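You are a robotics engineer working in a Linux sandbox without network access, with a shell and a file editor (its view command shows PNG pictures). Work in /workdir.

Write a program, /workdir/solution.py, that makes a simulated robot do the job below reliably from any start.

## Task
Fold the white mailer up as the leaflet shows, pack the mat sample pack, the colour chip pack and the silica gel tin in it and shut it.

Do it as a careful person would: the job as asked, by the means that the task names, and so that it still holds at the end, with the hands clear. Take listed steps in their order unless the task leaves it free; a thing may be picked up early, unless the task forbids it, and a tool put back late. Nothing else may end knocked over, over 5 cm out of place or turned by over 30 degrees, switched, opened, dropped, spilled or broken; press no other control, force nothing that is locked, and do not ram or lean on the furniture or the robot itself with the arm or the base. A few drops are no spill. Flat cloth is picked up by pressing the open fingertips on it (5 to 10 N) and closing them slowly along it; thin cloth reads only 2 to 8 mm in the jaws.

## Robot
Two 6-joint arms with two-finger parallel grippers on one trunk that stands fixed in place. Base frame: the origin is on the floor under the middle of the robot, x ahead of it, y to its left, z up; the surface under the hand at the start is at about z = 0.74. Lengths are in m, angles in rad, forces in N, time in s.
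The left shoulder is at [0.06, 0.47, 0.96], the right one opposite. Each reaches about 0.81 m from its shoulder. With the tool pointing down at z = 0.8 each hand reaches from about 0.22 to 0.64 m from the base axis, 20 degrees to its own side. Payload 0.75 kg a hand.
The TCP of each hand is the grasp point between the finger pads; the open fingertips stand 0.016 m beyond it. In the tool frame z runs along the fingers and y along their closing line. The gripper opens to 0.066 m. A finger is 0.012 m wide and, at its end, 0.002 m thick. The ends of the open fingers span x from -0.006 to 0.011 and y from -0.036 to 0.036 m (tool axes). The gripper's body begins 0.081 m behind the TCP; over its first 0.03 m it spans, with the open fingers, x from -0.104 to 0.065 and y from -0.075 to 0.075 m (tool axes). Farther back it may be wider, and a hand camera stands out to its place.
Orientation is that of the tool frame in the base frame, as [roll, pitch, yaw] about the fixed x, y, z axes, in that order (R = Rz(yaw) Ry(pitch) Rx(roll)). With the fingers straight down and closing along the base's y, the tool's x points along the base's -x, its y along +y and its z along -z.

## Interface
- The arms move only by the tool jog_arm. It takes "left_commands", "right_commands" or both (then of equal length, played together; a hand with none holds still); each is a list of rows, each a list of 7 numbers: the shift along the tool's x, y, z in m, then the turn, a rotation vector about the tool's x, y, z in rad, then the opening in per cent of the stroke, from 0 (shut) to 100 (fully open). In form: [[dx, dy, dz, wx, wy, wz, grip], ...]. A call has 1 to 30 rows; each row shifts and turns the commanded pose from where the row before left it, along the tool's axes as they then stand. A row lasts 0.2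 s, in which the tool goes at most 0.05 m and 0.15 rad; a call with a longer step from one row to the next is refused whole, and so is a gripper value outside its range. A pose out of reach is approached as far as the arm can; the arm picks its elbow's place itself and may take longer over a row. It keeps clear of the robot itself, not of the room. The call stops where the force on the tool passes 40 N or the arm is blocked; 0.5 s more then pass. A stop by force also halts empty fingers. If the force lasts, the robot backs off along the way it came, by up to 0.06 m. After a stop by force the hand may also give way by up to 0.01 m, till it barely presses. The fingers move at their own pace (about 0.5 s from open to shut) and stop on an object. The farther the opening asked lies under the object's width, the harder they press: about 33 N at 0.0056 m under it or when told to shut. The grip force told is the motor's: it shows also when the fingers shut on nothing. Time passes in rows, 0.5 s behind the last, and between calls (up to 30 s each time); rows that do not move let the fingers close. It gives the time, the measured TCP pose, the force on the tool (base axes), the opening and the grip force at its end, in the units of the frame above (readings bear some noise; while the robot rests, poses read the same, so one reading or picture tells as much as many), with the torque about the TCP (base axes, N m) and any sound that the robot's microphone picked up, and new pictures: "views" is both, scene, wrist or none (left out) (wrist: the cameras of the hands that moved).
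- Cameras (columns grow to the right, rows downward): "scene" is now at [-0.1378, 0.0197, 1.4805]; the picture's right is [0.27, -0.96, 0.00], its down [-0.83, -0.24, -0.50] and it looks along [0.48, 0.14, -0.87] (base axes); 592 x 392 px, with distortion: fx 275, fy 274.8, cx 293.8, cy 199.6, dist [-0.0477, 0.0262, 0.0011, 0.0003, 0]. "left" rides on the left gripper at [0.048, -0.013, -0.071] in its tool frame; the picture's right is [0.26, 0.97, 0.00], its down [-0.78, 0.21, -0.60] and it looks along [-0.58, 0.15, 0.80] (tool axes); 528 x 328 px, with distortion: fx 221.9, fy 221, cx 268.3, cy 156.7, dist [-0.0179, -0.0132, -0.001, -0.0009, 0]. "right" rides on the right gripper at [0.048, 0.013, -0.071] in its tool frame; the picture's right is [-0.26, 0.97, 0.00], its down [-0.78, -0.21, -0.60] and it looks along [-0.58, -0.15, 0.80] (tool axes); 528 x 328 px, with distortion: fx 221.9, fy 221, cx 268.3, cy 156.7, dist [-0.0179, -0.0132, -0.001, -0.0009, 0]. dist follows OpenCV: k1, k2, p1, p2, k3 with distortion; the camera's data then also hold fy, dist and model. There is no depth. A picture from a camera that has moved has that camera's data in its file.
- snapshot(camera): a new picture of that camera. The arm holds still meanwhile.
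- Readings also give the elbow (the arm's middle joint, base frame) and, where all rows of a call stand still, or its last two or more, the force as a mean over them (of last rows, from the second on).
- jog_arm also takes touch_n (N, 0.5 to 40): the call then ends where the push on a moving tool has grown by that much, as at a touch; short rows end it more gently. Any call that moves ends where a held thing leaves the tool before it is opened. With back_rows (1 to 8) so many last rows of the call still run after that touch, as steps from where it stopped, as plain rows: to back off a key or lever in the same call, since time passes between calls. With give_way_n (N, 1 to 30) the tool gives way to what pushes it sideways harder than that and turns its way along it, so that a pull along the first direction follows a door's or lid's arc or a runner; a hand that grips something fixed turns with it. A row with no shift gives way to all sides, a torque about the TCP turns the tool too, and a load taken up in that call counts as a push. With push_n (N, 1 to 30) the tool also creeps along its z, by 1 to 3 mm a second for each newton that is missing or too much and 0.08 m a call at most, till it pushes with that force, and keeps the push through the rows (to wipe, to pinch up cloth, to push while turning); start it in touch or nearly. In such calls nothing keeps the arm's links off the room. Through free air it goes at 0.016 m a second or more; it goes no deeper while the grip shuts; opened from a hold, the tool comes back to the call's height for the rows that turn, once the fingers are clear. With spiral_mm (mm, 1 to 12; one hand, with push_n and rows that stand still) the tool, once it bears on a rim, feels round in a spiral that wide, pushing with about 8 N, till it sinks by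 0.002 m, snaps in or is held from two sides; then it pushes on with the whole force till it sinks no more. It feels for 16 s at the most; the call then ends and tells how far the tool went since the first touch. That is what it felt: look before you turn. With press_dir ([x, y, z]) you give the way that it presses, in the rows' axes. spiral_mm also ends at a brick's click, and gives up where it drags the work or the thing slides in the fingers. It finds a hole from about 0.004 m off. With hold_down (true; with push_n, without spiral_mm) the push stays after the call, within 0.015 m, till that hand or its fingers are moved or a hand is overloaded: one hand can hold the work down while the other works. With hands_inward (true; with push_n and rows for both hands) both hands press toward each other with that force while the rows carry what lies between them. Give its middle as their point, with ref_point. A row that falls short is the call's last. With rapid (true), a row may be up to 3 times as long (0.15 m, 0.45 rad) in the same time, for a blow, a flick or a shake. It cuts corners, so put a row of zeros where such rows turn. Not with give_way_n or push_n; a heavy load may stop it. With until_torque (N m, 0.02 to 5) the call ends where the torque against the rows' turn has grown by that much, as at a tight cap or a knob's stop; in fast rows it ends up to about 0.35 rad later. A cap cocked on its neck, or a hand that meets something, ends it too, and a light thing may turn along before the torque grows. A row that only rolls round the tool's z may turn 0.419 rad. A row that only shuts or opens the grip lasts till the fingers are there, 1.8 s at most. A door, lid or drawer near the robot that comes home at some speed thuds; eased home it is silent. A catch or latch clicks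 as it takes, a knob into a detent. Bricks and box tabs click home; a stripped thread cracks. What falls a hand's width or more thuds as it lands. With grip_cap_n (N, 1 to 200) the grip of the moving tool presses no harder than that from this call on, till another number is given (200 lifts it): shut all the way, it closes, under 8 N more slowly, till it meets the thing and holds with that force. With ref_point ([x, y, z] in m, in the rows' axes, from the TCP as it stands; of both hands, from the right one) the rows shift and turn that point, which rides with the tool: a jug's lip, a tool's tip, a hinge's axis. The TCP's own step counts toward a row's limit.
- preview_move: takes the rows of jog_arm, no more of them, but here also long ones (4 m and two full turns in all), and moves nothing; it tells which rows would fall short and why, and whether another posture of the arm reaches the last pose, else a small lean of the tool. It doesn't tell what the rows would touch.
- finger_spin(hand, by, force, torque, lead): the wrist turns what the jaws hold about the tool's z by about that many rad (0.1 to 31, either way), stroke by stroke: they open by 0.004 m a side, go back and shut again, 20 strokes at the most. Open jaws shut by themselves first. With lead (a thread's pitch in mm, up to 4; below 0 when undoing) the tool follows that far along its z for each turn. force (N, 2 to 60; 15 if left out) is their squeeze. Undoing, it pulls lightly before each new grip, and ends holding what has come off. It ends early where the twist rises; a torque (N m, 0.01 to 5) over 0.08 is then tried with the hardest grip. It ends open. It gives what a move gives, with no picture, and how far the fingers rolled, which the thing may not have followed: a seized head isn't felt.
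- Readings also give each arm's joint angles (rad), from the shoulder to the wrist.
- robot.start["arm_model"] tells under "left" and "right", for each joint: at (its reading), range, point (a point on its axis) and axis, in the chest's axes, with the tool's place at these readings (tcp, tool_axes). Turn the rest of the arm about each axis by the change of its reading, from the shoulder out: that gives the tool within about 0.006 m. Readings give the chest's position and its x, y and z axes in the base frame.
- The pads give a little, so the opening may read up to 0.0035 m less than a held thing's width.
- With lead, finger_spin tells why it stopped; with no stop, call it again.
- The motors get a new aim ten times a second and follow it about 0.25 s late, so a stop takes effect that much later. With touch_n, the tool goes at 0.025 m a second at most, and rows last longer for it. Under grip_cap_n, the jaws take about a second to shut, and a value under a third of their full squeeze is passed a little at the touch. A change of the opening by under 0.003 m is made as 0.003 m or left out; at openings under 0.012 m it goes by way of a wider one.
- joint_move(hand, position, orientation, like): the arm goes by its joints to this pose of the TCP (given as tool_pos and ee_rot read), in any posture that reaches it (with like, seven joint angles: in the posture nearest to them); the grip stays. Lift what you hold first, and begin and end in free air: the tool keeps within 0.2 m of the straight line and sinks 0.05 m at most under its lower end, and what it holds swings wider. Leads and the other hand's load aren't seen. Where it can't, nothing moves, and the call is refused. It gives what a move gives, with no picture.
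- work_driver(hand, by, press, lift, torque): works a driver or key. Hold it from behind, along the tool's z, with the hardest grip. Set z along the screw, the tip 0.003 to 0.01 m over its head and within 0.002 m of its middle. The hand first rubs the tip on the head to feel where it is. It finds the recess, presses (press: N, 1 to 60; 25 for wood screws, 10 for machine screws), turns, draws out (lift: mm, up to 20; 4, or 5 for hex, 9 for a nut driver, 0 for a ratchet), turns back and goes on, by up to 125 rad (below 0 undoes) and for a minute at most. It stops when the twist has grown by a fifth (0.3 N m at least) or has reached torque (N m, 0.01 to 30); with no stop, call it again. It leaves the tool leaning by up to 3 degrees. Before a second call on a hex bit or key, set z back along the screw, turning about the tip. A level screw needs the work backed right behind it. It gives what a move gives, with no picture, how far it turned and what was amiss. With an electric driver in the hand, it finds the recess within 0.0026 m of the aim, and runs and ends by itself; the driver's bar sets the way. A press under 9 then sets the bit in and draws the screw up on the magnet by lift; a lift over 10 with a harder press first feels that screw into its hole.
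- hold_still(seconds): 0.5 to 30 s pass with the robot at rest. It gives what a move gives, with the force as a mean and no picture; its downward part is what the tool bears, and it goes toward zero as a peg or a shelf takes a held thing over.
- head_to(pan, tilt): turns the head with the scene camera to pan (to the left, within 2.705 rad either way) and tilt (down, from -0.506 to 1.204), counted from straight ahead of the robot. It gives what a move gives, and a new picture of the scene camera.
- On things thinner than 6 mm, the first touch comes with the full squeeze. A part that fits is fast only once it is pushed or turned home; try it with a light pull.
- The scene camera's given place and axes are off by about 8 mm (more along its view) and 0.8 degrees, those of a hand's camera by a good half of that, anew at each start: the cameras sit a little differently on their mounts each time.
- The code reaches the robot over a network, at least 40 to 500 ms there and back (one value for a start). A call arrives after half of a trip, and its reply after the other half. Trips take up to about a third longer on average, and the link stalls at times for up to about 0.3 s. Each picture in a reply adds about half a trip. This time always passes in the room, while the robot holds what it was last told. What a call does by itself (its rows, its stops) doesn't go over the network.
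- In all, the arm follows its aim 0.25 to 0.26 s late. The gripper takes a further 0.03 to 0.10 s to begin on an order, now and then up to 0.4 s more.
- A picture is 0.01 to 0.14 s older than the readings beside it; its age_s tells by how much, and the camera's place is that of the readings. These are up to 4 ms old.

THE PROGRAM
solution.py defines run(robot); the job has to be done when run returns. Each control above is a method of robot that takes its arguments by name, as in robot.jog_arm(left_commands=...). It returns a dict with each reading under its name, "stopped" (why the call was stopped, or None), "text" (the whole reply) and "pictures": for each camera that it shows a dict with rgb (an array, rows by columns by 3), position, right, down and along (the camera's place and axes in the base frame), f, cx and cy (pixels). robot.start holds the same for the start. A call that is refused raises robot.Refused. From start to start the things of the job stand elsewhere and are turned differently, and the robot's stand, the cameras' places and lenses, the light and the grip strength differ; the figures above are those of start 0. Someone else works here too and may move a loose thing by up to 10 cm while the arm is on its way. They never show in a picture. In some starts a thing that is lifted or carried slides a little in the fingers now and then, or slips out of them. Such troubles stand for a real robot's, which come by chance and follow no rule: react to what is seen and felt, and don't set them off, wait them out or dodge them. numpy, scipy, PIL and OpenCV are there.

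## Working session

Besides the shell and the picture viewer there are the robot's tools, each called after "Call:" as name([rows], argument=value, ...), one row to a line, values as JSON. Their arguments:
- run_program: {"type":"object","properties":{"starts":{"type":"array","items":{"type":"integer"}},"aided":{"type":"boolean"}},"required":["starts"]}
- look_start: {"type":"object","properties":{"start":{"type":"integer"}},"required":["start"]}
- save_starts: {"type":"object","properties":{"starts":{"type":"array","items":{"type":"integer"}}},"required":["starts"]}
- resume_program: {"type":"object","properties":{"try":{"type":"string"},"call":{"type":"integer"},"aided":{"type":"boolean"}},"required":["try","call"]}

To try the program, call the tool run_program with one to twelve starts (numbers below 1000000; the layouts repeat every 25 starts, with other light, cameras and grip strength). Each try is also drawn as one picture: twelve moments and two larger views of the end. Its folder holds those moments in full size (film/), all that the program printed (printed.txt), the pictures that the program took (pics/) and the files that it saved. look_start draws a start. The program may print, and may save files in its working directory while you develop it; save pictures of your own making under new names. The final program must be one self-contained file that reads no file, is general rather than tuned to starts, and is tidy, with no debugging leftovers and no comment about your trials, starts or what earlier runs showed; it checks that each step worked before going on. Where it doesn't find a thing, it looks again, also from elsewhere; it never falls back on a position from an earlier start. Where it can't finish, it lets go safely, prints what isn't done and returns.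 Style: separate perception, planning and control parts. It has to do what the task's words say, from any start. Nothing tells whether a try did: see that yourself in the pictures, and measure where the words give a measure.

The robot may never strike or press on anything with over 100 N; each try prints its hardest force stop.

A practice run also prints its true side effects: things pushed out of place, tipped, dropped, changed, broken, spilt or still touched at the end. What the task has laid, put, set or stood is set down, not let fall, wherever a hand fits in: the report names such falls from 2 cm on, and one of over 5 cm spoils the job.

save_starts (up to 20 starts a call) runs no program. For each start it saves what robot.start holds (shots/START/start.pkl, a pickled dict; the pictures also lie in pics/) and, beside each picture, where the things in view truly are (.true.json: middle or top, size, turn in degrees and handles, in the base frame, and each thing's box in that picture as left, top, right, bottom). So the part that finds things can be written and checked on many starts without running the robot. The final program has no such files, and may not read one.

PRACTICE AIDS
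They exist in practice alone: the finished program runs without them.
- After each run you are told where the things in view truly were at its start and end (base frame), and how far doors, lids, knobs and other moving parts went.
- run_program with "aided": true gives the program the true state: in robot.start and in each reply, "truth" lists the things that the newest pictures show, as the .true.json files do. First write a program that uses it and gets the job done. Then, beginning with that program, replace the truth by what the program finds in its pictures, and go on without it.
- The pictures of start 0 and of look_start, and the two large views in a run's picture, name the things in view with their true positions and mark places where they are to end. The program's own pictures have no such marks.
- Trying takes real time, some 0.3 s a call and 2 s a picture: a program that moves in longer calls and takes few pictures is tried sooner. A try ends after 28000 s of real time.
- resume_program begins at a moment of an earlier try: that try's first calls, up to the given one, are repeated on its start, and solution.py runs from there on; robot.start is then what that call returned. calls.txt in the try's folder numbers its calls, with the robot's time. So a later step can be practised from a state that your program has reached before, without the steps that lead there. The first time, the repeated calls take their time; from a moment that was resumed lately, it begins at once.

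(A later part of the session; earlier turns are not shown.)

```bash
cd /workdir && sed -n 660,927p src/e_job.py; sed -n 336,395p src/d_planning.py
```

```text
    shapes = [box.folded(dict(zip(side_names(s), folds))) for folds in ((88, 72, 105), (70, 50, 50))] + [box]
    work.survey(*([box.folded({'back': 89})] if s in work.locked else shapes))


# ------------------------------------------------------------------------------ the lid

def swing_lid(work, held, free, seconds):
    """While the left hand holds the box by its wall, bend the lid to one fold and let it go at another."""
    box, hands, holder = work.box, work.hands, work.arms['left']
    grip_wall(work, -1, 24)
    hands.work('left', holder.goal.but(tip=holder.pose[0], push=2 * box.axes[:, 0] - UP * 24))
    fold, aside = box.folds['lid'], box.axes[:, 0] * 0.09
    grip, way = on_lid(box, fold, STROKE), [on_lid(box, angle) for angle in spaced(fold, held, 6)]
    work.travel('right', grip.but(aside), grip, *way)
    hands.go('right', grip.but(aside), grip.but(aside), grip, pace=0.012)
    hands.work('right', on_lid(box, fold), grip_cap_n=200)
    hands.go('right', *way, pace=0.01)
    hands.wait(seconds)
    hands.go('right', *[on_lid(box, angle) for angle in spaced(held, free, 6)], pace=0.01)
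    work.box, grip = box.folded({'lid': free}), on_lid(box, free, STROKE)
    hands.work('right', grip)
    hands.go('right', grip.but(aside), pace=0.015)
    leave_wall(work, -1)
    work.survey(work.box, box)


def turn_wings_in(work):
    """Take both wings, turn them square to the lid, and bring the lid down so that they enter the box."""
    box, hands, lid = work.box, work.hands, work.box.folds['lid']

    def both(goals_at, **options):
        hands.move({HAND_AT[s]: goals_at(s) for s in (1, -1)}, **options)

    def way(s):
        wing = box.folds['wing' + MARK[s]]
        return ([on_wing(box, s, lid + (2 - lid) * share, wing + (98 - wing) * share).but(push=-UP * 3)
                 for share in spaced(0, 1, 1 / 14)]
                + [on_wing(box, s, fold, 98).but(push=-UP * 4) for fold in spaced(2, 58, 5)])

    grips = {s: on_wing(box, s, lid, box.folds['wing' + MARK[s]], 0.04) for s in (1, -1)}
    work.park('left')
    for s, grip in grips.items():
        above = grip.but(-0.05 * grip.axes[:, 2])
        work.travel(HAND_AT[s], above, grip, *way(s))
        hands.go(HAND_AT[s], above, above)
        hands.settle(HAND_AT[s])
    both(lambda s: [grips[s]], pace=0.01)
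    for s, grip in grips.items():
        hands.work(HAND_AT[s], grip.but(opening=0.0), grip_cap_n=200)
    both(way, pace=0.008)
    hands.wait(20)
    work.box = box.folded({'lid': 33, 'wing+': 87, 'wing-': 87})
    loose = {s: on_wing(box, s, 57, 93, 0.012) for s in (1, -1)}
    both(lambda s: [loose[s]] * 3)
    both(lambda s: [loose[s].but(-0.026 * loose[s].axes[:, 2] + box.axes @ shift * MM)
                    for shift in ((0, 0, 0), (45 * s, 0, 5), (60 * s, 0, 60))], pace=0.01)
    work.survey(work.box, box)


def hold_by_ridge(work):
    """Hold the box down with the left hand's open fingers on top of its side wall, outside the lid's way."""
    box = work.box
    work.park('right')
    on = Goal(box.at([-97, 0, 65.5]), sided(box, -1, 180, 54, 180), STROKE)
    work.approach('left', [on.but(UP * 0.03 - box.axes[:, 0] * 0.025), on.but(UP * 0.007), on.but(-UP * 0.002)])
    work.bear_down(25.0, 'left', inward=4.5 * box.axes[:, 0])


def leave_ridge(work):
    work.release('left', height=0.012)
    work.hands.go('left', work.arms['left'].goal.but(UP * 0.04 - work.box.axes[:, 0] * 0.03))


def bend_tuck(work):
    box, hands = work.box, work.hands
    lid, tuck = box.folds['lid'] + 2, box.folds['tuck']
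    hold_by_ridge(work)
    way = [on_tuck(box, lid + (50 - lid) * share, tuck + (92 - tuck) * share) for share in spaced(0, 1, 1 / 14)]
    grip = on_tuck(box, lid, tuck, 0.05)
    aside = grip.but(-0.05 * grip.axes[:, 2])
    work.travel('right', aside, grip, *way)
    hands.go('right', aside, aside, grip, pace=0.01)
    hands.work('right', grip.but(opening=0.0), grip_cap_n=200)
    hands.go('right', *way, pace=0.01)
    hands.wait(15)
    hands.go('right', on_tuck(box, 46, 75), on_tuck(box, 42, 60), pace=0.01)
    work.box, loose = box.folded({'lid': 39, 'tuck': 52}), on_tuck(box, 41, 55, 0.03)
    hands.work('right', loose)
    hands.go('right', loose.but(-0.05 * loose.axes[:, 2]), pace=0.012)
    leave_ridge(work)
    work.survey(work.box, box)


def shut_lid(work):
    box, hands = work.box, work.hands
    hold_by_ridge(work)
    first, *way = shutting_goals(box)
    work.approach('right', [first.but(-back * first.axes[:, 2]) for back in (0.05, 0.012, 0)], *way)
    hands.creep('right', *way, pace=0.005)
    work.box = box.folded({'lid': 85, 'tuck': 96})
    hands.go('right', way[-1].but(tip=work.arms['right'].pose[0], push=-UP * 12))
    hands.wait(20)
    work.release('right')
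    leave_ridge(work)
    work.survey(work.box, box.folded({'lid': 50, 'tuck': 72}))


def press_lid(work):
    work.park('left')
    path = pressing(work.box.at([0, -32, 64]), work.box.tool(150, 75, 0))
    work.approach('right', [path[0].but(UP * 0.03), *path])
    work.hands.go('right', *[path[-1].but(push=-UP * force) for force in (6, 12, 18)], pace=0.004)
    work.hands.wait(25)
    work.release('right')
    work.survey(work.box.folded({'lid': 90, 'tuck': 92}))


# ======================================================================================
# The job
# ======================================================================================

PLACING = 'slide the mailer to its place'


class Job:
    """Chooses each step by what was seen after the one before, so that a step that failed is done again."""

    TRIES = 8

    def __init__(self, robot):
        self.work, self.tries = Workplace(robot), Counter()
        self.failed = False

    def steps(self):
        """What is still to do, in order: a name for each step, and what does it."""
        work = self.work
        if work.lost:
            yield 'find the mailer again', work.survey
        if not work.calibrated:
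            yield 'calibrate the arms', partial(work.calibrate, 3)
        for name in PACK_SIZES:
            if name not in work.packs and name not in work.packed:
                yield f'find the {name}', partial(recover, work, name) if work.loading else partial(work.seek_pack, name)
        yield from self.arranging()
        if work.calibrated < 2:
            yield 'calibrate the arms at the bench', partial(work.calibrate, 5)
        yield from self.folding()
        yield from self.packing()
        yield from self.shutting()

    def leeway(self):
        """How far the mailer may stand from its place, and by how many degrees it may be turned."""
        work, folds = self.work, self.work.box.folds
        if folds['lid'] > 20 if work.locked else folds['outer+'] + folds['outer-'] > 15:
            return np.inf, np.inf           # it offers no hold by which to slide it
        if self.tries[PLACING] == 0 and self.failed:
            return 0.007, 3
        if len(work.locked) == 2 and folds['lid'] < -28 and any(abs(pack.y) < 0.3 for pack in work.packs.values()):
            return 0.06, 12
        return (0.011, 4) if self.tries[PLACING] < 2 and work.calibrated > 1 and folds['front'] < 30 else (0.02, 7)

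    def arranging(self):
        work, folds = self.work, self.work.box.folds
        lifting = folds['front'] > STARTED and folds['back'] < PROPPED      # the tuck flap may catch under the leaflet
        gap = (22 + 10 * self.tries['prop the back wall'] if lifting else 15) * MM
        bench = bench_for(work.box, work.bounds, gap)
        cramped = lifting and self.tries[PLACING] < 2 and leaflet_gap(work.box, work.bounds) < gap - 7 * MM
        astray = cramped or np.any(np.greater(work.box.away_from(bench), self.leeway()))
        if astray or folds['front'] < 30:
            area = work_area(slide_poses(work.box, bench, work.bounds))
            for pack in sorted(work.packs.values(), key=lambda pack: -abs(pack.y)):
                if pack.gap(area) < 0.008:
                    yield f'set aside the {pack.name}', partial(set_aside, work, pack.name, area)
        if astray:
            yield PLACING, partial(shift_by_wall, work, bench, *work.locked) if work.locked else partial(slide, work, bench)

    def folding(self):
        work, folds = self.work, self.work.box.folds
        for s in (-1, 1):
            if folds['outer' + MARK[s]] < 15 and folds['inner' + MARK[s]] < 9:
                yield f'start the {HAND_AT[s]} inner wall', partial(
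                    pinch_up, work, HAND_AT[s], 'inner' + MARK[s], (163 * s, 0), 90, 34, 7.5)
        if not work.locked:
            yield from self.raising()
        yield from self.locking()

    def raising(self):
        work, folds = self.work, self.work.box.folds
        if folds['front'] < STARTED:
            yield 'start the front wall', partial(pinch_up, work, 'right', 'front', (75, -49.5), 180, 31, 9)
        if folds['back'] < PROPPED:
            yield 'prop the back wall', partial(prop_back, work)
        for wall, step in (('front', raise_front), ('back', raise_back)):
            weak = folds[wall] < 75 or self.tries[f'raise the {wall} wall'] < 4
            if weak and wall not in work.upright and max(folds[f'{wall} ear{mark}'] for mark in '+-') < 45:
                yield f'raise the {wall} wall', partial(step, work)

    def locking(self):
        work, folds = self.work, self.work.box.folds
        for s in (-1, 1):
            walls = [wall for wall in ('front', 'back') if folds[f'{wall} ear{MARK[s]}'] < 68]
            if walls and folds['outer' + MARK[s]] < 15:
                yield f'turn the {HAND_AT[s]} ears in', partial(turn_ears_in, work, s, walls)
        walls = [wall for wall in ('front', 'back') if folds[wall] < 85]
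        if walls and not work.locked and self.tries['square the walls'] < 2 + self.tries['lock the left side wall']:
            yield 'square the walls', partial(square_walls, work, walls)
        for s in (-1, 1):
            if s not in work.locked:
                if work.locked:
                    yield from self.clearing_lid()
                if folds['outer' + MARK[s]] < 30:
                    yield f'raise the {HAND_AT[s]} side wall', partial(raise_side, work, s)
                yield f'lock the {HAND_AT[s]} side wall', partial(roll_side, work, s)

    def clearing_lid(self):
        """Once a side holds the back wall, the lid can be bent out of the hands' way."""
        if self.work.box.folds['lid'] > -28:
            yield 'bend the lid back', partial(swing_lid, self.work, -66, -38, 20)

    def packing(self):
        for name in PACK_SIZES:
            if name not in self.work.packed:
                yield from self.clearing_lid()
                yield f'pack the {name}', partial(put_in, self.work, name)

    def shutting(self):
        work, folds = self.work, self.work.box.folds
        if folds['lid'] < -15:
            yield 'set the lid upright', partial(swing_lid, work, 14, 0, 10)
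        if folds['lid'] < 20 or (folds['lid'] < 60 and min(folds['wing+'], folds['wing-']) < 70):
            yield 'turn the wings in', partial(turn_wings_in, work)
        if folds['lid'] < 72 and folds['tuck'] < 35:
            yield 'bend the tuck flap', partial(bend_tuck, work)
        if not tucked(work.box):
            yield 'shut the lid', partial(shut_lid, work)
        if not self.tries['press the lid home'] or folds['lid'] < 82:
            yield 'press the lid home', partial(press_lid, work)

    def attempt(self, name, step):
        """Do a step. If it breaks off, get the hands clear and see how things stand."""
        self.tries[name] += 1
        if not name.startswith(('find', 'set aside', PLACING)):
            self.failed, self.tries[PLACING] = False, 0
        try:
            step()
            if name.startswith('find'):
                self.tries[name] = 0
        except (Trouble, ValueError) as trouble:
            print(f'Could not {name}: {trouble}.')
            self.work.let_go()
            self.work.lost = self.work.calibrated > 0
            self.failed = not isinstance(trouble, Slip)

    def do(self):
        """Work until all is done or a step has failed too often. Gives the name of that step, or None."""
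        for name, step in iter(lambda: next(self.steps(), None), None):
            if self.tries[name] >= self.TRIES:
                return name
            self.attempt(name, step)
        return None


def run(robot):
    job = Job(robot)
    undone = job.do()
    with suppress(Trouble):
        job.work.park()
    print(f'Not done: could not {undone}, nor the steps after it.' if undone else 'The mailer is packed and shut.')
    return stroke


def holding(shape, name, place, heading, flip, opening=0.0, tilt=0.0):
    """A goal with the fingertips on both faces of a panel, pointing along it; heading is counted from its X."""
    frame = shape.frame(name)[1] @ rot_z(np.radians(heading)) @ rot_y(np.radians(tilt))
    axes = np.column_stack([flip * frame[:, 1], flip * frame[:, 2], frame[:, 0]])
    return Goal(shape.at([*place, CARD / 2], name), axes, opening)


# ------------------------------------------------------------------------ shutting the lid

def on_lid(box, fold, opening=0.0):
    """A grip on the lid, across its wing."""
    return holding(box.folded({'lid': fold}), 'lid', (74, 186), 180, 1, opening)


def on_wing(box, s, lid, wing, opening=0.0):
    shape = box.folded({'lid': lid, 'wing+': wing, 'wing-': wing})
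    return holding(shape, 'wing' + MARK[s], (112 * s, 184), -90 - 9 * s, s, opening, -3)


def on_tuck(box, lid, tuck, opening=0.0):
    return holding(box.folded({'lid': lid, 'tuck': tuck}), 'tuck', (68, 245), 192, -1, opening)


def tucked(box):
    """Whether the tuck flap's edge is down behind the front wall."""
    _, y, z = box.local(box.at([0, PANELS['tuck'].outline[:, 1].max(), 0], 'tuck'))
    return z < 52 and (y > -60 or box.folds['lid'] > 78)


def over_corner(shape, on_flap, hover, slack):
    """A goal with one fingertip on the tuck flap and the other on the lid, astride the crease between them."""
    crease, slant = PANELS['tuck'].pivot[1], np.radians(20)
    flap, lid = shape.at([10, crease + on_flap, -slack], 'tuck'), shape.at([10, crease - 24, -hover], 'lid')
    across = unit(flap - lid)
    square = np.cross(across, shape.axes[:, 0])
    square *= -np.sign(square[2])
    along = turn(-across * slant) @ square
    return Goal((flap + lid) / 2 - square * 5.5 * MM * np.sin(slant),
                np.column_stack([np.cross(across, along), across, along]), np.linalg.norm(flap - lid))


def shutting_goals(box):
    """Curl the tuck flap in with one finger while the other brings the lid down, then guide it home."""
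    lid, tuck, goals = box.folds['lid'], box.folds['tuck'], []
    for _, *folds, on_flap, hover, slack, inward, downward in blend(
            (0, lid, tuck, 38, 5, 0, 0, 0), (30, min(lid + 6, 48), max(tuck, 80), 37, 4, 0, 3, 0),
            (55, 52, 105, 34, 1, 0, 5, 1), (66, 57, 117, 32, 0, 0, 5.5, 2),
            (76, 67, 114, 31, 0, 0, 5, 3), (80, 70, 105, 27, 0, 6, 2, 5), (84, 72, 103, 25, 0, 15, 0, 6),
            (100, 88, 92, 25, 0, 20, 0, 7), step=4):
        shape = box.folded(dict(zip(('lid', 'tuck'), folds)))
        push = -inward * outer_normal(shape, 'tuck') - downward * outer_normal(shape, 'lid')
        goals.append(over_corner(shape, on_flap, hover, slack).but(push=push))
    return goals


# ----------------------------------------------------------------------- carrying a pack
```

```bash
cd /workdir && cat src/c_control.py; cat dev.py; cat s2.sh lg.sh mk.sh
```

```text
# ======================================================================================
# Control
# ======================================================================================

GIVE = np.array([11, 2.6, 2.5, 12, 4, 30]) * 1e-3         # rad by which a joint yields to 1 N m
STICK = np.array([2.2, 3.2, 2.2, 2.4, 2.8, 2.2]) * 1e-3   # rad by which friction holds it back
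GRIND = np.array([0, 1.25, 1.1, 0, 0, 0]) * 1e-3          # and how that grows per N m of load


def weight_torques(hand, q):
    _, tool, axes, points = linkage(hand, q)
    base, elbow, wrist = points[0], points[2], points[3]
    masses = np.array([0.79, 0.32, 0.41, 0.115, 0.65])
    centres = np.array([base + 0.72 * (elbow - base), elbow + 0.35 * (wrist - elbow),
                        elbow + 0.85 * (wrist - elbow), wrist + 0.047 * tool[:, 2],
                        wrist + 0.1 * tool[:, 2] - 0.015 * tool[:, 0]])
    moments = np.cross(centres[None] - points[:, None], -9.81 * UP) * masses[None, :, None]
    return np.sum(np.einsum('jmk,jk->jm', moments, axes) * np.triu(np.ones((6, 5)), -1), 1)


class Goal:
    """Where the fingertips are to be, how far apart (None: as they are), and how they push."""

    def __init__(self, tip, axes, opening=None, push=(0.0, 0.0, 0.0)):
        self.tip, self.axes = np.array(tip, float), axes
        self.opening, self.push = opening, np.array(push, float)

    def but(self, shift=(0.0, 0.0, 0.0), **changes):
        values = dict(tip=self.tip + shift, axes=self.axes, opening=self.opening, push=self.push)
        return Goal(**(values | changes))


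class Arm:
    """One arm's state, and the commands that make up for its sag, friction and offsets."""

    def __init__(self, hand, calibration):
        self.hand, self.calibration = hand, calibration
        self.goal = self.command = self.aim = None
        self.drag, self.effort, self.trim, self.bend = np.zeros(6), np.zeros(6), np.zeros(6), 1

    def read(self, reply):
        self.tcp = np.array(reply[self.hand + '_tool_pos'], float)
        self.tool = Rotation.from_euler('xyz', reply[self.hand + '_ee_rot']).as_matrix()
        self.opening, self.force = reply[self.hand + '_opening'], np.array(reply[self.hand + '_contact_force'])
        self.torque = np.array(reply[self.hand + '_torque'])
        coarse = np.delete(reply[self.hand + '_joint angles'], 2)
        fine = inverse(self.hand, self.tcp, self.tool, np.copysign(1, coarse[4]))
        self.q = fine if fine is not None and np.abs(fine - coarse).max() < 0.012 else coarse

    @property
    def joints(self):
        return self.q + self.calibration.offsets[self.hand]

    @property
    def pose(self):
        """The fingertips' measured place and the tool's axes."""
        tcp, axes = forward(self.hand, self.joints)
        return tcp + axes @ TIP, axes

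    def start_over(self):
        """After a stop of either hand, the motors hold the arm where it is, and it no longer pushes."""
        self.aim, self.drag, self.effort = self.joints, np.zeros(6), np.zeros(6)
        self.command = forward(self.hand, self.order(self.joints, np.zeros(3)))
        self.goal = self.goal and Goal(*self.pose, self.goal.opening)

    def seat(self, picture):
        """The camera's given pose in the tool frame."""
        place, axes = given_pose(picture)
        return self.tool.T @ (place - self.tcp), self.tool.T @ axes

    def solve(self, goal):
        q = posture(self.hand, goal.tip, goal.axes, self.bend)
        if q is None:
            raise Trouble(f'the {self.hand} hand does not reach {np.round(goal.tip, 3)}')
        return q

    def order(self, q, push):
        """The joint command that brings the arm from its last aim to rest at q, pushing so."""
        tcp, tool, axes, points = linkage(self.hand, q)
        effort = np.cross(axes, tcp + tool @ TIP - points) @ push
        load = weight_torques(self.hand, q) - effort
        self.drag = np.clip(self.drag + (q - self.aim + GIVE * (effort - self.effort)) / 0.002, -1, 1)
        self.aim, self.effort = q, effort
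        return (q - self.calibration.offsets[self.hand] + self.trim - GIVE * load
                + self.drag * (STICK + GRIND * np.abs(load)))

    def row_to(self, goal):
        """The jog row to a near goal. What exceeds a row's limits is left to the next one."""
        place, axes = forward(self.hand, self.order(self.solve(goal), goal.push))
        shift, twist = self.command[1].T @ (place - self.command[0]), turn_of(self.command[1].T @ axes)
        share = min(1.0, 0.049 / (np.linalg.norm(shift) + 1e-9), 0.148 / (np.linalg.norm(twist) + 1e-9))
        shift, twist = shift * share, twist * share
        self.command = self.command[0] + self.command[1] @ shift, self.command[1] @ turn(twist)
        self.goal = goal
        return [*map(float, shift), *map(float, twist), float(np.clip(100 * goal.opening / STROKE, 0, 100))]


def between(start, end, share):
    return Goal(start.tip + share * (end.tip - start.tip),
                start.axes @ turn(share * turn_of(start.axes.T @ end.axes)),
                end.opening, start.push + share * (end.push - start.push))


class Refusal(Trouble):
    """The robot did not take a call, and nothing has moved."""


class Slip(Trouble):
    """What the jaws were closed on has given way or left them."""


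class Hands:
    """Moves the two arms in true coordinates and takes the pictures."""

    def __init__(self, robot):
        self.robot, self.calibration = robot, Calibration()
        self.arms = {hand: Arm(hand, self.calibration) for hand in SIDE}
        self.clicks = 0
        self.take(robot.start)

    def take(self, reply):
        if 'left_tool_pos' in reply:
            for arm in self.arms.values():
                arm.read(reply)
        self.clicks += reply.get('text', '').count('click')
        return reply

    def call(self, control, **arguments):
        try:
            return self.take(getattr(self.robot, control)(**arguments))
        except self.robot.Refused as refusal:
            raise Refusal(f'{control} was refused: {refusal}') from None

    def jump(self, hand, goal, bend):
        """Go through free air by the joints. This also makes the commanded pose known."""
        arm = self.arms[hand]
        arm.aim, arm.trim, arm.bend = arm.joints, np.zeros(6), bend
        q = arm.order(arm.solve(goal), goal.push)
        place, axes = forward(hand, q)
        reply = self.call('joint_move', hand=hand, position=place.tolist(), like=np.insert(q, 2, 0.0).tolist(),
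                          orientation=Rotation.from_matrix(axes).as_euler('xyz').tolist())
        arm.command, arm.goal = (place, axes), goal.but(opening=arm.goal.opening if arm.goal else STROKE)
        self.check(reply, [hand])

    def check(self, reply, moved):
        if reply['stopped'] or 'approached as far' in reply['text']:
            for hand in SIDE if reply['stopped'] else moved:
                self.arms[hand].start_over()
            kind = Slip if 'left the tool' in (reply['stopped'] or '') else Trouble
            raise kind(f'a move ended early: {reply["stopped"] or "out of reach"}')

    def move(self, paths, pace=0.025, **options):
        """Follow lists of goals on straight lines, both hands in step; pace is in metres a row."""
        last = {hand: self.arms[hand].goal for hand in paths}
        steps = {hand: [] for hand in paths}
        for index in range(max(map(len, paths.values()))):
            ends = {hand: path[min(index, len(path) - 1)] for hand, path in paths.items()}
            ends = {hand: end.but(opening=last[hand].opening) if end.opening is None else end
                    for hand, end in ends.items()}
            length = max(max(np.linalg.norm(end.tip - last[hand].tip) / pace,
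                             np.linalg.norm(turn_of(last[hand].axes.T @ end.axes)) / min(0.11, 8 * pace),
                             np.linalg.norm(end.push - last[hand].push) / 4) for hand, end in ends.items())
            for hand, end in ends.items():
                steps[hand] += [between(last[hand], end, share) for share in spaced(0, 1, 1 / max(length, 1))]
            last = ends
        for hand, goals in steps.items():
            postures = [self.arms[hand].aim] + [self.arms[hand].solve(goal) for goal in goals]
            if np.abs(np.diff(postures, axis=0)).max() > 0.9:
                raise Trouble(f'the {hand} wrist would have to turn over')
        rows = {hand: [self.arms[hand].row_to(goal) for goal in goals] for hand, goals in steps.items()}
        for first in range(0, len(next(iter(rows.values()))), 30):
            reply = self.call('jog_arm', **{hand + '_commands': rows[hand][first:first + 30] for hand in rows},
                              **options)
            self.check(reply, rows)

    def go(self, hand, *goals, **options):
        self.move({hand: list(goals)}, **options)

    def creep(self, hand, *goals, pace=0.008):
        """Go to near goals one by one, so that the arm and the card come to rest at each."""
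        for goal in goals:
            self.persist(hand, goal, pace=pace)

    def work(self, hand, *goals, **options):
        """Go to goals and stay at each for a moment, so that the jaws get there too."""
        for goal in goals:
            self.persist(hand, goal, goal, goal, **options)

    def persist(self, hand, *goals, **options):
        """Go to goals, also if the card gives way between the jaws; that stop eases the other hand's hold."""
        hold = self.arms[OTHER[hand]].goal
        for slips in range(4):
            with suppress(Slip):
                if slips:
                    self.go(OTHER[hand], hold)
                self.go(hand, *goals, **options)
                return

    def settle(self, hand, within=1.0 * MM):
        """In free air, trim the joints' commands until the fingertips rest at their goal."""
        arm = self.arms[hand]
        for _ in range(3):
            if np.linalg.norm(arm.pose[0] - arm.goal.tip) < within:
                break
            arm.trim = arm.trim + 0.8 * np.clip(arm.aim - arm.joints, -0.015, 0.015)
            self.go(hand, arm.goal)

    def wait(self, seconds):
        self.call('hold_still', seconds=seconds)

    def picture(self, camera):
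        return self.call('snapshot', camera=camera)['pictures'][camera]

    def look(self, hand):
        arm, picture = self.arms[hand], self.picture(hand)
        return self.calibration.view(hand, picture, arm.q, arm.seat(picture))

    def look_from_head(self, pan, tilt):
        return View(self.call('head_to', pan=pan, tilt=tilt)['pictures']['scene'])


# ---------------------------------------------------------------- development harness
import pickle, os, time, traceback
np.set_printoptions(precision=1, suppress=True, linewidth=220)
_f = open('log.txt', 'w'); RESUME=None; STOP=None; EXP=None; MAXFAIL=3; TRACE=(); ONLY=None; STEPS=999; DONE=[]
def log(*a): print(*a, file=_f, flush=True)
TN={'front wall':'front','back wall':'back','lid':'lid','tuck flap':'tuck'}
for _w,_m in (('left','-'),('right','+')):
    for _a,_b in (('outer wall','outer'),('wall top','top'),('inner wall','inner'),('front ear','front ear'),('back ear','back ear'),('lid wing','wing')): TN[f'{_w} {_a}']=_b+_m
def short(k): return k.replace('front ear','FE').replace('back ear','BE').replace('outer','o').replace('inner','i').replace('top','t').replace('wing','w').replace('front','F').replace('back','B')
PEAK=np.zeros(2)
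class Proxy:
    def __init__(s,robot,n=0): s.robot=robot; s.n=n; s.start=robot.start; s.Refused=robot.Refused; s.last=robot.start; s.F={}; s.P={}; s.said={}; s.step=''; s.note(robot.start)
    fresh=()
    def note(s,r):
        if r.get('truth'): s.fresh={TN.get(t['name'][13:]) for t in r['truth']}
        for t in r.get('truth') or []:
            if t['name'][13:] in TN and 'now' in t: s.F[TN[t['name'][13:]]]=t['now']
            elif t['name']=='white mailer' or t['name'] in PACK_SIZES:
                p=np.r_[np.array(t['centre'])*1000,t['yaw'],t['tilt']]; s.P[t['name']]=p; o=s.said.setdefault(t['name'],p)
                if np.abs(p-o)[:2].max()>7 and not (s.step.startswith(('slide','find')) if t['name']=='white mailer' else t['name'] in s.step and 'find' not in s.step and min(a.pose[0][2] for a in J.work.arms.values())<.762 or p[2]>760 or o[2]>760): log('   MOVED',s.n,t['name'][:6],o,'->',p)
                if np.abs(p-o)[:2].max()>7: s.said[t['name']]=p
    quiet=False
    def __getattr__(s,name):
        def f(**k):
            try: r=getattr(s.robot,name)(**k)
            except s.Refused as e: s.n+=1; log('   refused',s.n,name,str(e)[:150]); raise
            s.n+=1; s.last=r; s.note(r)
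            if 'left_contact_force' in r: PEAK[:]=np.maximum(PEAK,[np.linalg.norm(r[h+'_contact_force']) for h in SIDE])
            ex=[l[:170] for l in r['text'].split('\n') if l and not l.startswith(('clock','left_','right_','chest','head','left joints','right joints','stops so'))]
            if ex and name!='snapshot': log('   !',s.n,*ex)
            if name=='jog_arm' and not s.quiet and not SPLIT and any(t in s.step for t in TRACE):
                f_=sys._getframe(1)
                while f_.f_code.co_name in ('call','move','go','work','settle','bear_down','both','persist','creep'): f_=f_.f_back
                log('    .',s.n,f'{f_.f_code.co_name}:{f_.f_lineno}',*[err(h,r) for h in SIDE if h+'_commands' in k or BOTH],*([s.P[n].astype(int) for n in PACK_SIZES if n in s.step and n in s.P] or [tru(ONLY)]))
            return r
        return f
import sys
def tru(only=None):
    P=J.work.hands.robot; b=P.P.get('white mailer'); return ('' if b is None else f"[{b[0]:.0f},{b[1]:.0f},{b[3]:.0f},t{b[4]:.0f}] ")+' '.join(sorted(f"{short(k)}{'=' if k in P.fresh or not only else '~'}{v:.0f}" for k,v in P.F.items() if abs(v)>2.5 and (only is None or k.startswith(only)) and not (k[-1] in '+-' and k[0]!='w' and (1 if k[-1]=='+' else -1) in J.work.locked)))
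def err(h,r=None):
    a=J.work.arms[h]
    if r: a.read(r)
    p,R=a.pose; A=(J.work.box or BENCH).axes; return f"{h[0]} e{np.round(A.T@(p-a.goal.tip)*1000).astype(int)} F{np.round(A.T@a.force).astype(int)} o{a.opening*1000:.1f} g{J.work.hands.robot.last.get(h+'_grasp_force')}".replace('  ',' ').replace('[ ','[')
def flat(o):
    if isinstance(o,Counter): return o
    if isinstance(o,dict): return {k:flat(v) for k,v in o.items()}
    if type(o) in (list,tuple): return type(o)(flat(v) for v in o)
    if type(o).__name__=='View': return ('VIEW',o.picture,o.place,o.axes,o.doubt)
    if type(o).__name__ in ('Goal','Mailer','Pack'): return ('OBJ',type(o).__name__,flat(o.__dict__))
    return o
def unflat(o):
    if isinstance(o,Counter): return o
    if isinstance(o,dict): return {k:unflat(v) for k,v in o.items()}
    if type(o) is tuple and len(o)==5 and isinstance(o[0],str) and o[0]=='VIEW': return View(*o[1:])
    if type(o) is tuple and len(o)==3 and isinstance(o[0],str) and o[0]=='OBJ':
        x=object.__new__(globals()[o[1]]); x.__dict__.update(unflat(o[2])); return x
    if type(o) in (list,tuple): return type(o)(unflat(v) for v in o)
    return o
def mark():
    W=J.work; P=W.hands.robot
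    pickle.dump(flat(dict(n=P.n,F=P.F,P=P.P,tries=J.tries,work={k:v for k,v in W.__dict__.items() if k not in('hands','arms')},cal=W.hands.calibration.__dict__,arms={h:{k:v for k,v in a.__dict__.items() if k!='calibration'} for h,a in W.arms.items()})),open(f'mark{P.n}.pkl','wb'))
def diff(b):
    P=J.work.hands.robot; t=P.P.get('white mailer')
    return ('' if t is None else f"d({b.x*1000-t[0]:.0f},{b.y*1000-t[1]:.0f},{np.degrees(wrap(b.yaw-np.radians(t[3]))):.0f}) ")+' '.join(f"{short(k)}:{v:.0f}" for k,v in b.folds.items() if (abs(P.F[k]-v)>4.5 and k[0]!='t' or abs(P.F[k]-v)>9 if k in P.F else abs(v)>2.5 and not P.F))
class Stop(Exception): pass
_attempt=Job.attempt
def attempt(s,name,step):
    P=s.work.hands.robot; P.step=name; n=P.n; t=time.time(); mark()
    DONE.append(name)
    if STOP and STOP in name or s.tries[name]>=MAXFAIL+3*name.startswith(('find the mailer','slide','start')) or s.work.lost and len(DONE)>1 and 'find the mailer' in DONE[-2]  or len(DONE)>STEPS: log('stop before',name,n); raise Stop
    def wrapped():
        try: step()
        except Trouble as e:
            tb=[f for f in traceback.extract_tb(e.__traceback__) if f.name not in('wrapped','go','move','check','call')]; log('   TROUBLE',P.n,str(e)[:120],*[f'{f.name}:{f.lineno}' for f in tb],*[err(h) for h in SIDE if s.work.arms[h].goal],tru()); raise
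    _attempt(s,name,wrapped); W=s.work
    x=''
    for k in PACK_SIZES:
        if k in name and k in P.P: x=f'true{P.P[k].astype(int)}'+(f' d({W.packs[k].x*1000-P.P[k][0]:.0f},{W.packs[k].y*1000-P.P[k][1]:.0f},{(np.degrees(W.packs[k].yaw)-P.P[k][3]+90)%180-90:.0f})' if k in W.packs else '')
    if 'calib' in name: x=f'foot {np.interp([-.08,0,.08],W.bounds[:,1],W.bounds[:,0])*1000} {[k[0] for k in W.packs]} {[len(q) for q in W.hands.calibration.series]}'
    log(f'{n} {name.replace("the ","")} {time.time()-t:.0f}s:',x,*([tru(),'|',diff(W.box) if W.box else '',*SH] if not x or 'calib' in name else []),f'pk{PEAK[0]:.0f},{PEAK[1]:.0f}'); SH.clear(); PEAK[:]=0
Job.attempt=attempt
SH=[]; _track=track
def track(views,shapes,fixed):
    f=_track(views,shapes,fixed); P=J.work.hands.robot; SH.append(f'{f.agreeing}/{f.expected}')
    pickle.dump(flat(dict(views=views,shapes=shapes,fixed=fixed,F=P.F,P=P.P,step=P.step,got=f.mailer)),open(f'survey{P.n}.pkl','wb')); return f
PEEK=None; BOTH=True; SPLIT=(); _creep=Hands.creep
def creep(s,hand,*goals,**o):
    if sys._getframe(1).f_code.co_name in SPLIT and any(t in s.robot.step for t in TRACE):
        if PEEK: s.picture(PEEK)
        for g in goals:
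            _creep(s,hand,g,**o); log('    -',s.robot.n,np.round(J.work.box.local(g.tip)).astype(int),err(hand),*([err(OTHER[hand])] if BOTH else []),tru(ONLY))
    else:
        if PEEK and any(t in s.robot.step for t in TRACE): s.picture(PEEK)
        _creep(s,hand,*goals,**o)
Hands.creep=creep
_fib=find_in_box
def find_in_box(view,box,name,floor,under):
    p=_fib(view,box,name,floor,under); P=J.work.hands.robot; t=P.P.get(name)
    pickle.dump(flat(dict(view=view,box=box,name=name,floor=floor,P=P.P,under=list(under))),open(f'inbox{P.n}.pkl','wb'))
    log('   inbox',P.n,name[:5],p and (box.local(p.origin).astype(int),int(np.degrees(p.yaw-box.yaw))),'true',t is not None and (box.local(t[:3]*MM).astype(int),int((t[3]-np.degrees(box.yaw)+90)%180-90),t[4])); return p
def run(robot):
    global J
    t0=time.time(); P=Proxy(robot); J=Job(P); W=J.work
    if RESUME:
        opts=[unflat(pickle.load(open(f'/workdir/runs/{r}/mark{n}.pkl','rb'))) for r,n in (RESUME if isinstance(RESUME,list) else [RESUME])]
        s=min(opts,key=lambda s:sum(np.linalg.norm(s['arms'][h]['tcp']-W.arms[h].tcp) for h in SIDE if 'left_tool_pos' in robot.start)+1e-3*sum(np.abs(s['P'][k]-P.P[k]).sum() for k in P.P if k in s['P'])+1e-3*sum(abs(s['F'][k]-P.F[k]) for k in P.F if k in s['F'])); P.n=s['n']; P.F=s['F']|P.F; P.P=s['P']|P.P; W.__dict__.update(s['work']); W.packed=W.packed if isinstance(W.packed,dict) else {k:Pack(k,W.box.x,W.box.y,W.box.yaw) for k in W.packed}; W.hands.calibration.__dict__.update(s['cal']); J.tries=Counter({k:v for k,v in s['tries'].items() if k.startswith(('square','press','raise the front','raise the back'))})
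        for h,a in W.arms.items(): a.__dict__.update(s['arms'][h])
    try:
        log('END',EXP(W) if EXP else J.do()); W.park(); W.hands.wait(20); W.hands.picture('scene'); log('final',tru(),'tops',*[round(P.F.get(k,0)) for k in ('top+','top-')],*[np.r_[W.box.local(P.P[k][:3]*MM),P.P[k][4]].round().astype(int) for k in PACK_SIZES if k in P.P])
    except Stop: pass
    except Exception: log(traceback.format_exc()[-900:])
    log('calls',P.n,'time',round(time.time()-t0),'cpu',round(time.process_time()))
# anomalies of the last N runs
cd /workdir; for d in $(ls -d runs/* | tail -${1:-1}); do python - $d <<'P'
import sys,re,collections
L=open(sys.argv[1]+'/log.txt').read().split('\n'); C=collections.defaultdict(list); out=[]
for l in L:
    m=re.match(r'(\d+) (.*?) \d+s:',l)
    if m:
        w=m.group(2).replace(' sample pack','').replace('colour chip pack','chips').replace('silica gel ','').replace(' wall','').replace('right','R').replace('left','L').replace(' to its place','').replace('calibrate arms','cal').replace(' inner','').replace(' mailer','')
        C[w].append(m.group(1))
    elif l.startswith('   TROUBLE'): out.append(re.sub(r'a move ended early: stopped|the commanded pose[a-z ]*|\(the readings[a-z ]*|the force on the tool passed its limit at |[lr] e\[.*g[\d.None]+ ','',l)[10:200])
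    elif l.startswith('   MOVED'):
        if 'white' not in l and not re.search(r'7[5-9]\d\. ',l): out.append(re.sub(r'\s+',' ',l)[:90])
    elif l.startswith(('END None','calls','   ! ','   inbox','    .')) or not l: pass
    else: out.append(l[:230])
N={'raise front':2,'raise back':2,'squares':2,'slide':3}
print('##',sys.argv[1][5:],'; '.join(f"{k} {','.join(v)}" for k,v in C.items() if len(v)>N.get(k,1) and k!='find again')); print('\n'.join(out))
P
done
cd /workdir; for d in $(ls -d runs/* | tail -${1:-1}); do echo "#### $d"; ln -sfn $d last; cat $d/log.txt | cut -c1-260; done
cd /workdir; cat src/[a-e]_*.py dev.py "$@" > solution.py; python -m pyflakes solution.py 2>/dev/null | grep -v 'imported but\|redefinition' ; python -c "import ast;ast.parse(open('solution.py').read())"
```

```bash
cd /workdir && sed -n 1,175p src/a_geometry.py
```

```text
"""Fold a roll-end mailer from its flat blank, pack three things in it and shut it.

Parts: geometry (arms and mailer), perception, control, planning and the job itself.
Lengths are in metres and angles in radians, except in the mailer's own frame, where
places are given in millimetres and folds in degrees.
"""
import copy
from collections import Counter
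from contextlib import suppress
from functools import partial
from itertools import product

import cv2
import numpy as np
from scipy import fft
from scipy.ndimage import gaussian_filter, map_coordinates, median_filter
from scipy.optimize import least_squares
from scipy.spatial.transform import Rotation

# ======================================================================================
# Geometry
# ======================================================================================

MM = 0.001
TABLE = 0.74
UP = np.array([0.0, 0.0, 1.0])
SIDE = {'left': 1.0, 'right': -1.0}
OTHER = {'left': 'right', 'right': 'left'}


class Trouble(Exception):
    """A step cannot be done as planned."""


def rot_x(angle):
    c, s = np.cos(angle), np.sin(angle)
    return np.array([[1, 0, 0], [0, c, -s], [0, s, c]])


def rot_y(angle):
    c, s = np.cos(angle), np.sin(angle)
    return np.array([[c, 0, s], [0, 1, 0], [-s, 0, c]])


def rot_z(angle):
    c, s = np.cos(angle), np.sin(angle)
    return np.array([[c, -s, 0], [s, c, 0], [0, 0, 1]])


def turn(vector):
    """The rotation matrix of a rotation vector."""
    return cv2.Rodrigues(np.array(vector, float))[0]


def turn_of(matrix):
    return Rotation.from_matrix(matrix).as_rotvec()


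def unit(vectors):
    vectors = np.asarray(vectors, float)
    return vectors / np.maximum(np.linalg.norm(vectors, axis=-1, keepdims=True), 1e-12)


def wrap(angle):
    return (angle + np.pi) % (2 * np.pi) - np.pi


def spaced(start, end, step):
    """Even values from start (left out) to end, at most one step apart."""
    return np.linspace(start, end, max(1, int(np.ceil(abs(end - start) / step))) + 1)[1:]


# ------------------------------------------------------------------------------ the arms

Q_MIN = np.array([-3.0, -1.78, 0.1, -2.95, -1.75, -2.95])
Q_MAX = np.array([3.0, 1.18, 3.05, 2.95, 2.12, 2.95])
UPPER_ARM, FOREARM, HAND = np.array([0.05955, 0.0, 0.3]), 0.3, 0.1998
FLANGE = np.array([[0, 0, 1.0], [0, 1.0, 0], [-1.0, 0, 0]])
TIP = np.array([3.7, 0.0, 15.5]) * MM        # middle between the fingers' ends, from the TCP
STROKE = 66 * MM


def shoulder(hand):
    return np.array([0.06, 0.47 * SIDE[hand], 0.96])


def linkage(hand, q):
    """TCP, tool axes, and each joint's axis with a point on it."""
    mirror, base = -SIDE[hand], shoulder(hand)
    waist = rot_z(mirror * q[0])
    upper = waist @ rot_y(q[1])
    elbow = base + upper @ UPPER_ARM
    fore = upper @ rot_y(q[2] - np.pi / 2)
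    wrist = elbow + fore[:, 0] * FOREARM
    rolled = fore @ rot_x(mirror * q[3])
    bent = rolled @ rot_y(q[4])
    axes = np.array([mirror * UP, waist[:, 1], waist[:, 1], mirror * fore[:, 0], rolled[:, 1],
                     mirror * bent[:, 0]])
    return (wrist + bent[:, 0] * HAND, bent @ rot_x(mirror * q[5]) @ FLANGE, axes,
            np.array([base, base, elbow, wrist, wrist, wrist]))


def forward(hand, q):
    return linkage(hand, q)[:2]


def inverse(hand, tcp, axes, bend=1):
    """Joint angles for a tool pose, or None beyond the reach; bend is the sign of the wrist's bend."""
    mirror = -SIDE[hand]
    wrist = tcp - axes[:, 2] * HAND - shoulder(hand)
    out, far, upper = np.hypot(*wrist[:2]), np.linalg.norm(wrist), np.linalg.norm(UPPER_ARM)
    cosine = (upper ** 2 + far ** 2 - FOREARM ** 2) / (2 * upper * far)
    if abs(cosine) >= 1:
        return None
    rise = np.arctan2(wrist[2], out) + np.arccos(cosine)
    q1 = mirror * np.arctan2(wrist[1], wrist[0])
    q2 = np.arctan2(UPPER_ARM[2], UPPER_ARM[0]) - rise
    q3 = np.pi / 2 - q2 - np.arctan2(wrist[2] - upper * np.sin(rise), out - upper * np.cos(rise))
    rest = (rot_z(mirror * q1) @ rot_y(q2 + q3 - np.pi / 2)).T @ axes @ FLANGE.T
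    return np.array([q1, q2, q3, mirror * np.arctan2(bend * rest[1, 0], -bend * rest[2, 0]),
                     bend * np.arccos(np.clip(rest[0, 0], -1, 1)),
                     mirror * np.arctan2(bend * rest[0, 1], bend * rest[0, 2])])


def posture(hand, tip, axes, bend=1):
    """Joint angles for a pose of the fingertips, within range and with the wrist not straight, or None."""
    q = inverse(hand, tip - axes @ TIP, axes, bend)
    return q if q is not None and np.all(q > Q_MIN) and np.all(q < Q_MAX) and abs(q[4]) > 0.13 else None


def pointing(azimuth, elevation, roll=0.0):
    """Tool axes, from degrees. Without roll the fingers close level and the camera hangs below."""
    azimuth, elevation, roll = np.radians([azimuth, elevation, roll])
    return rot_z(azimuth) @ rot_y(elevation) @ rot_x(roll) @ FLANGE


def bearing(hand, point):
    """Azimuth in degrees from a hand's shoulder to a point."""
    way = np.asarray(point)[:2] - shoulder(hand)[:2]
    return np.degrees(np.arctan2(way[1], way[0]))


def finger_corners(opening, side, length=35.0):
    """Corners of one finger in the tool frame: four at its end, then four farther back."""
    part = length / 35.0
    rings = ((0.0, (-1.1, 8.6), (0.0, 0.94)),
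             (length, (-1.1 - 12.0 * part, 8.6 + 7.3 * part), (3.0 * part, 0.94 + 14.6 * part)))
    return np.array([[x * MM, side * (opening / 2 + y * MM), TIP[2] - back * MM]
                     for back, xs, ys in rings for x in xs for y in ys])


def hand_boxes(hand, opening):
    """Lowest and highest corners of boxes round a hand, in its tool's axes and from its fingertips."""
    half, eye = opening / 2 / MM, -13 * SIDE[hand]
    return np.array([[(-14, -half - 14, -12), (16, half + 14, 16)], [(-29, -half - 27, -81), (25, half + 27, -12)],
                     [(-30, -76, -104), (24, 76, -76)], [(24, eye - 14, -102), (65, eye + 14, -72)],
                     [(-112, -24, -135), (10, 24, -83)], [(-32, -32, -220), (32, 32, -132)]]) * MM - TIP


def box_points(low, high, step):
    """Points all through a box, its corners among them."""
    return np.stack(np.meshgrid(*[np.r_[a, spaced(a, b, step)] for a, b in zip(low, high)]), -1).reshape(-1, len(low))


# ---------------------------------------------------------------------------- the mailer
# Its frame: X along the base's long side, Y toward the lid, Z up from the table.

CARD = 3.0


class Panel:
    """A rigid piece of the blank: its outline when flat, and the crease that it hangs on."""

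    def __init__(self, parent, crease, outward, outline):
        self.parent = parent
```

```bash
cd /workdir && sed -n 1,215p src/d_planning.py | sed -n '1,36p;150,208p'; ls runs | tail -22; grep -n "shut\|tuck" runs/124_start115/log.txt | cut -c1-250 | tail -20
```

```text
# ======================================================================================
# Planning
# ======================================================================================

def parked(hand):
    return Goal([0.27, 0.42 * SIDE[hand], 0.98], pointing(-25 * SIDE[hand], 85))


def choose_bend(hand, goals):
    """The wrist's bend with which a path can be followed, and the room that it leaves to the limits."""
    steps = goals[:1] + [between(a, b, share) for a, b in zip(goals, goals[1:]) for share in spaced(
        0, 1, 1 / max(1, np.linalg.norm(b.tip - a.tip) / 0.02, np.linalg.norm(turn_of(a.axes.T @ b.axes)) / 0.08))]
    best = (1, -1.0)
    for bend in (1, -1):
        qs = [posture(hand, step.tip, step.axes, bend) for step in steps]
        if all(q is not None for q in qs) and np.abs(np.diff(qs, axis=0)).max(initial=0) < 0.9:
            qs = np.array(qs)
            room = min(np.min(qs - Q_MIN), np.min(Q_MAX - qs), np.abs(qs[:, 4]).min())
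            best = max(best, (bend, room if bend > 0 else 0.15 * room), key=lambda option: option[1])
    return best


def hand_cloud(hand, tip, axes, opening):
    return tip + np.vstack([box_points(*box, 0.025) for box in hand_boxes(hand, opening)]) @ axes.T


LEAN = 0.25         # the leaflet leans back by at least this part of the height


def leaflet_cloud(bounds):
    return np.array([[x + LEAN * height, y, TABLE + height]
                     for x, y in bounds[::2] if x < 0.85 for height in np.arange(0, 0.28, 0.03)]).reshape(-1, 3)


CREASE_LENGTH = {'front': 189, 'back': 189, 'lid': 175, 'tuck': 165, 'front ear': 57, 'back ear': 57,
                 'wing': 92, 'outer': 107, 'top': 99, 'inner': 99}


def crease_torque(name):
    return CREASE_STRENGTH * CREASE_LENGTH[name.rstrip('+-')] * MM


def resting(fold):
    """The fold to which a crease springs back after it was held there."""
    return 0.595 * fold


def outer_normal(shape, name):
    return -shape.frame(name)[1][:, 2]


def push_on(shape, name, point, crease):
    """The force square on a panel's outer face that makes a crease give."""
    inward = -outer_normal(shape, name)
    panel = PANELS[crease]
    lever = np.cross(point - shape.at(panel.pivot, crease), inward) @ shape.frame(crease)[1] @ panel.axis
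    return inward * crease_torque(crease) / max(lever, 0.025)


def on_face(shape, name, place, axes, opening=0.0, sides=(1, -1)):
    """A goal with fingertips behind a place on a panel's outer face, and the fingers just touching the panel."""
    normal = outer_normal(shape, name)
    goal = touching(shape.at([*place, 0], name), normal, axes, opening, sides)
    rim = (shape.at(np.c_[RIMS[name][0], np.zeros(len(RIMS[name][0]))], name) - goal.tip) @ axes / MM
    gap, half = 0.0, opening / 2 / MM
    for side in sides:
        faces = np.array([[0, 0, 1], [0, 0, -1], [-1, 0, 0.34], [1, 0, 0.21], [0, side, 0.41], [0, -side, -0.085]])
        depths = [0, 97, 5.5, 5.5, half + 2.6, -half] - rim @ faces.T
        rates = faces @ (normal @ axes) + 1e-9
        leaving = np.min(np.where(rates < 0, -depths / rates, np.inf), 1)
        entering = np.max(np.where(rates > 0, -depths / rates, -np.inf), 1)
        gap = np.max(leaving[entering < leaving], initial=gap)
    return goal.but(normal * gap * MM)


def pinching(foot, outward, upright, tilt, span):
    """A goal with one fingertip at foot and the other that far outward, raised by tilt degrees."""
    axes = turn(np.cross(outward, UP) * np.radians(tilt)) @ upright
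    return Goal(foot + axes[:, 1] * finger_toward(axes, outward) * span / 2, axes, span)


def blend(*keys, step=7.0):
    """Rows of numbers that lead through the key rows, their first number in small steps."""
    keys = np.array(keys, float)
    return np.vstack([keys[:1]] + [a + share * (b - a) for a, b in zip(keys, keys[1:])
                                   for share in spaced(0, 1, step / max(abs(b[0] - a[0]), 1e-6))[:, None]])


def sided(box, s, azimuth, elevation, roll, lean=0.0):
    """Tool axes for work on the + side, or their mirror image for the - side, leaning away from the lid."""
    return turn(box.axes[:, 0] * np.radians(lean)) @ box.tool(90 + s * (azimuth - 90), elevation, s * roll)


121_start80
122_start74
123_start91
124_start101
124_start103
124_start107
124_start112
124_start113
124_start115
124_start116
124_start117
124_start118
124_start119
124_start120
124_start122
125_start113
126_start115
127_start116
128_start115
129_start115
130_start115
131_start115
35:1013 bend tuck flap 46s:  [424,3,-87,t0] B=91 F=90 lid=35 tuck=53 w+=87 w-=87 | d(-1,1,-0)  492/899 pk22,6
38:1042 shut lid 68s:  [425,2,-86,t0] B=91 F=90 lid=53 tuck=73 w+=88 w-=88 | d(-3,2,-0)  434/700 pk23,9
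39:1100 shut lid 67s:  [429,0,-85,t0] B=91 F=91 lid=64 tuck=61 w+=88 w-=88 | d(-1,2,0)  470/753 pk22,19
43:1154 shut lid 67s:  [442,-2,-78,t0] B=91 F=91 lid=64 tuck=59 w+=88 w-=88 | d(-1,1,-1)  492/751 pk22,18
46:1208 shut lid 58s:  [460,-3,-70,t0] B=91 F=91 lid=68 tuck=59 w+=88 w-=88 | d(-2,2,-0)  464/737 pk22,14
47:   TROUBLE 1266 the right hand does not reach all the way shut_lid:2374 approach:1669 travel:1651 l e[1 0 0] F[-4 1 22] o65.8 g0.2 r e[0 -1 0] F[0 2 1] o66.0 g0.2 [460,-3,-70,t0] B=91 F=91 lid=68 tuck=59 w+=88 w-=89
49:1260 shut lid 8s:  [461,-4,-70,t0] B=91 F=91 lid=67 tuck=59 w+=88 w-=88 | d(-3,3,-0)  pk22,3
50:1270 find mailer again 6s:  [461,-4,-70,t0] B=91 F=91 lid=67 tuck=59 w+=88 w-=88 | d(-2,2,-0)  448/662 pk4,4
51:   TROUBLE 1287 the right hand does not reach all the way shut_lid:2374 approach:1669 travel:1651 l e[1 0 0] F[-3 0 22] o65.8 g0.0 r e[0 -1 -1] F[1 1 -1] o66.0 g0.1 [461,-4,-70,t0] B=91 F=91 lid=67 tuck=59 w+=88 w-=89
53:1278 shut lid 9s:  [461,-4,-70,t0] B=91 F=91 lid=66 tuck=59 w+=88 w-=88 | d(-2,2,-0)  pk22,3
54:1291 find mailer again 7s:  [461,-4,-70,t0] B=91 F=91 lid=66 tuck=59 w+=88 w-=88 | d(-2,2,-0)  441/657 pk4,4
55:stop before shut the lid 1299
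```

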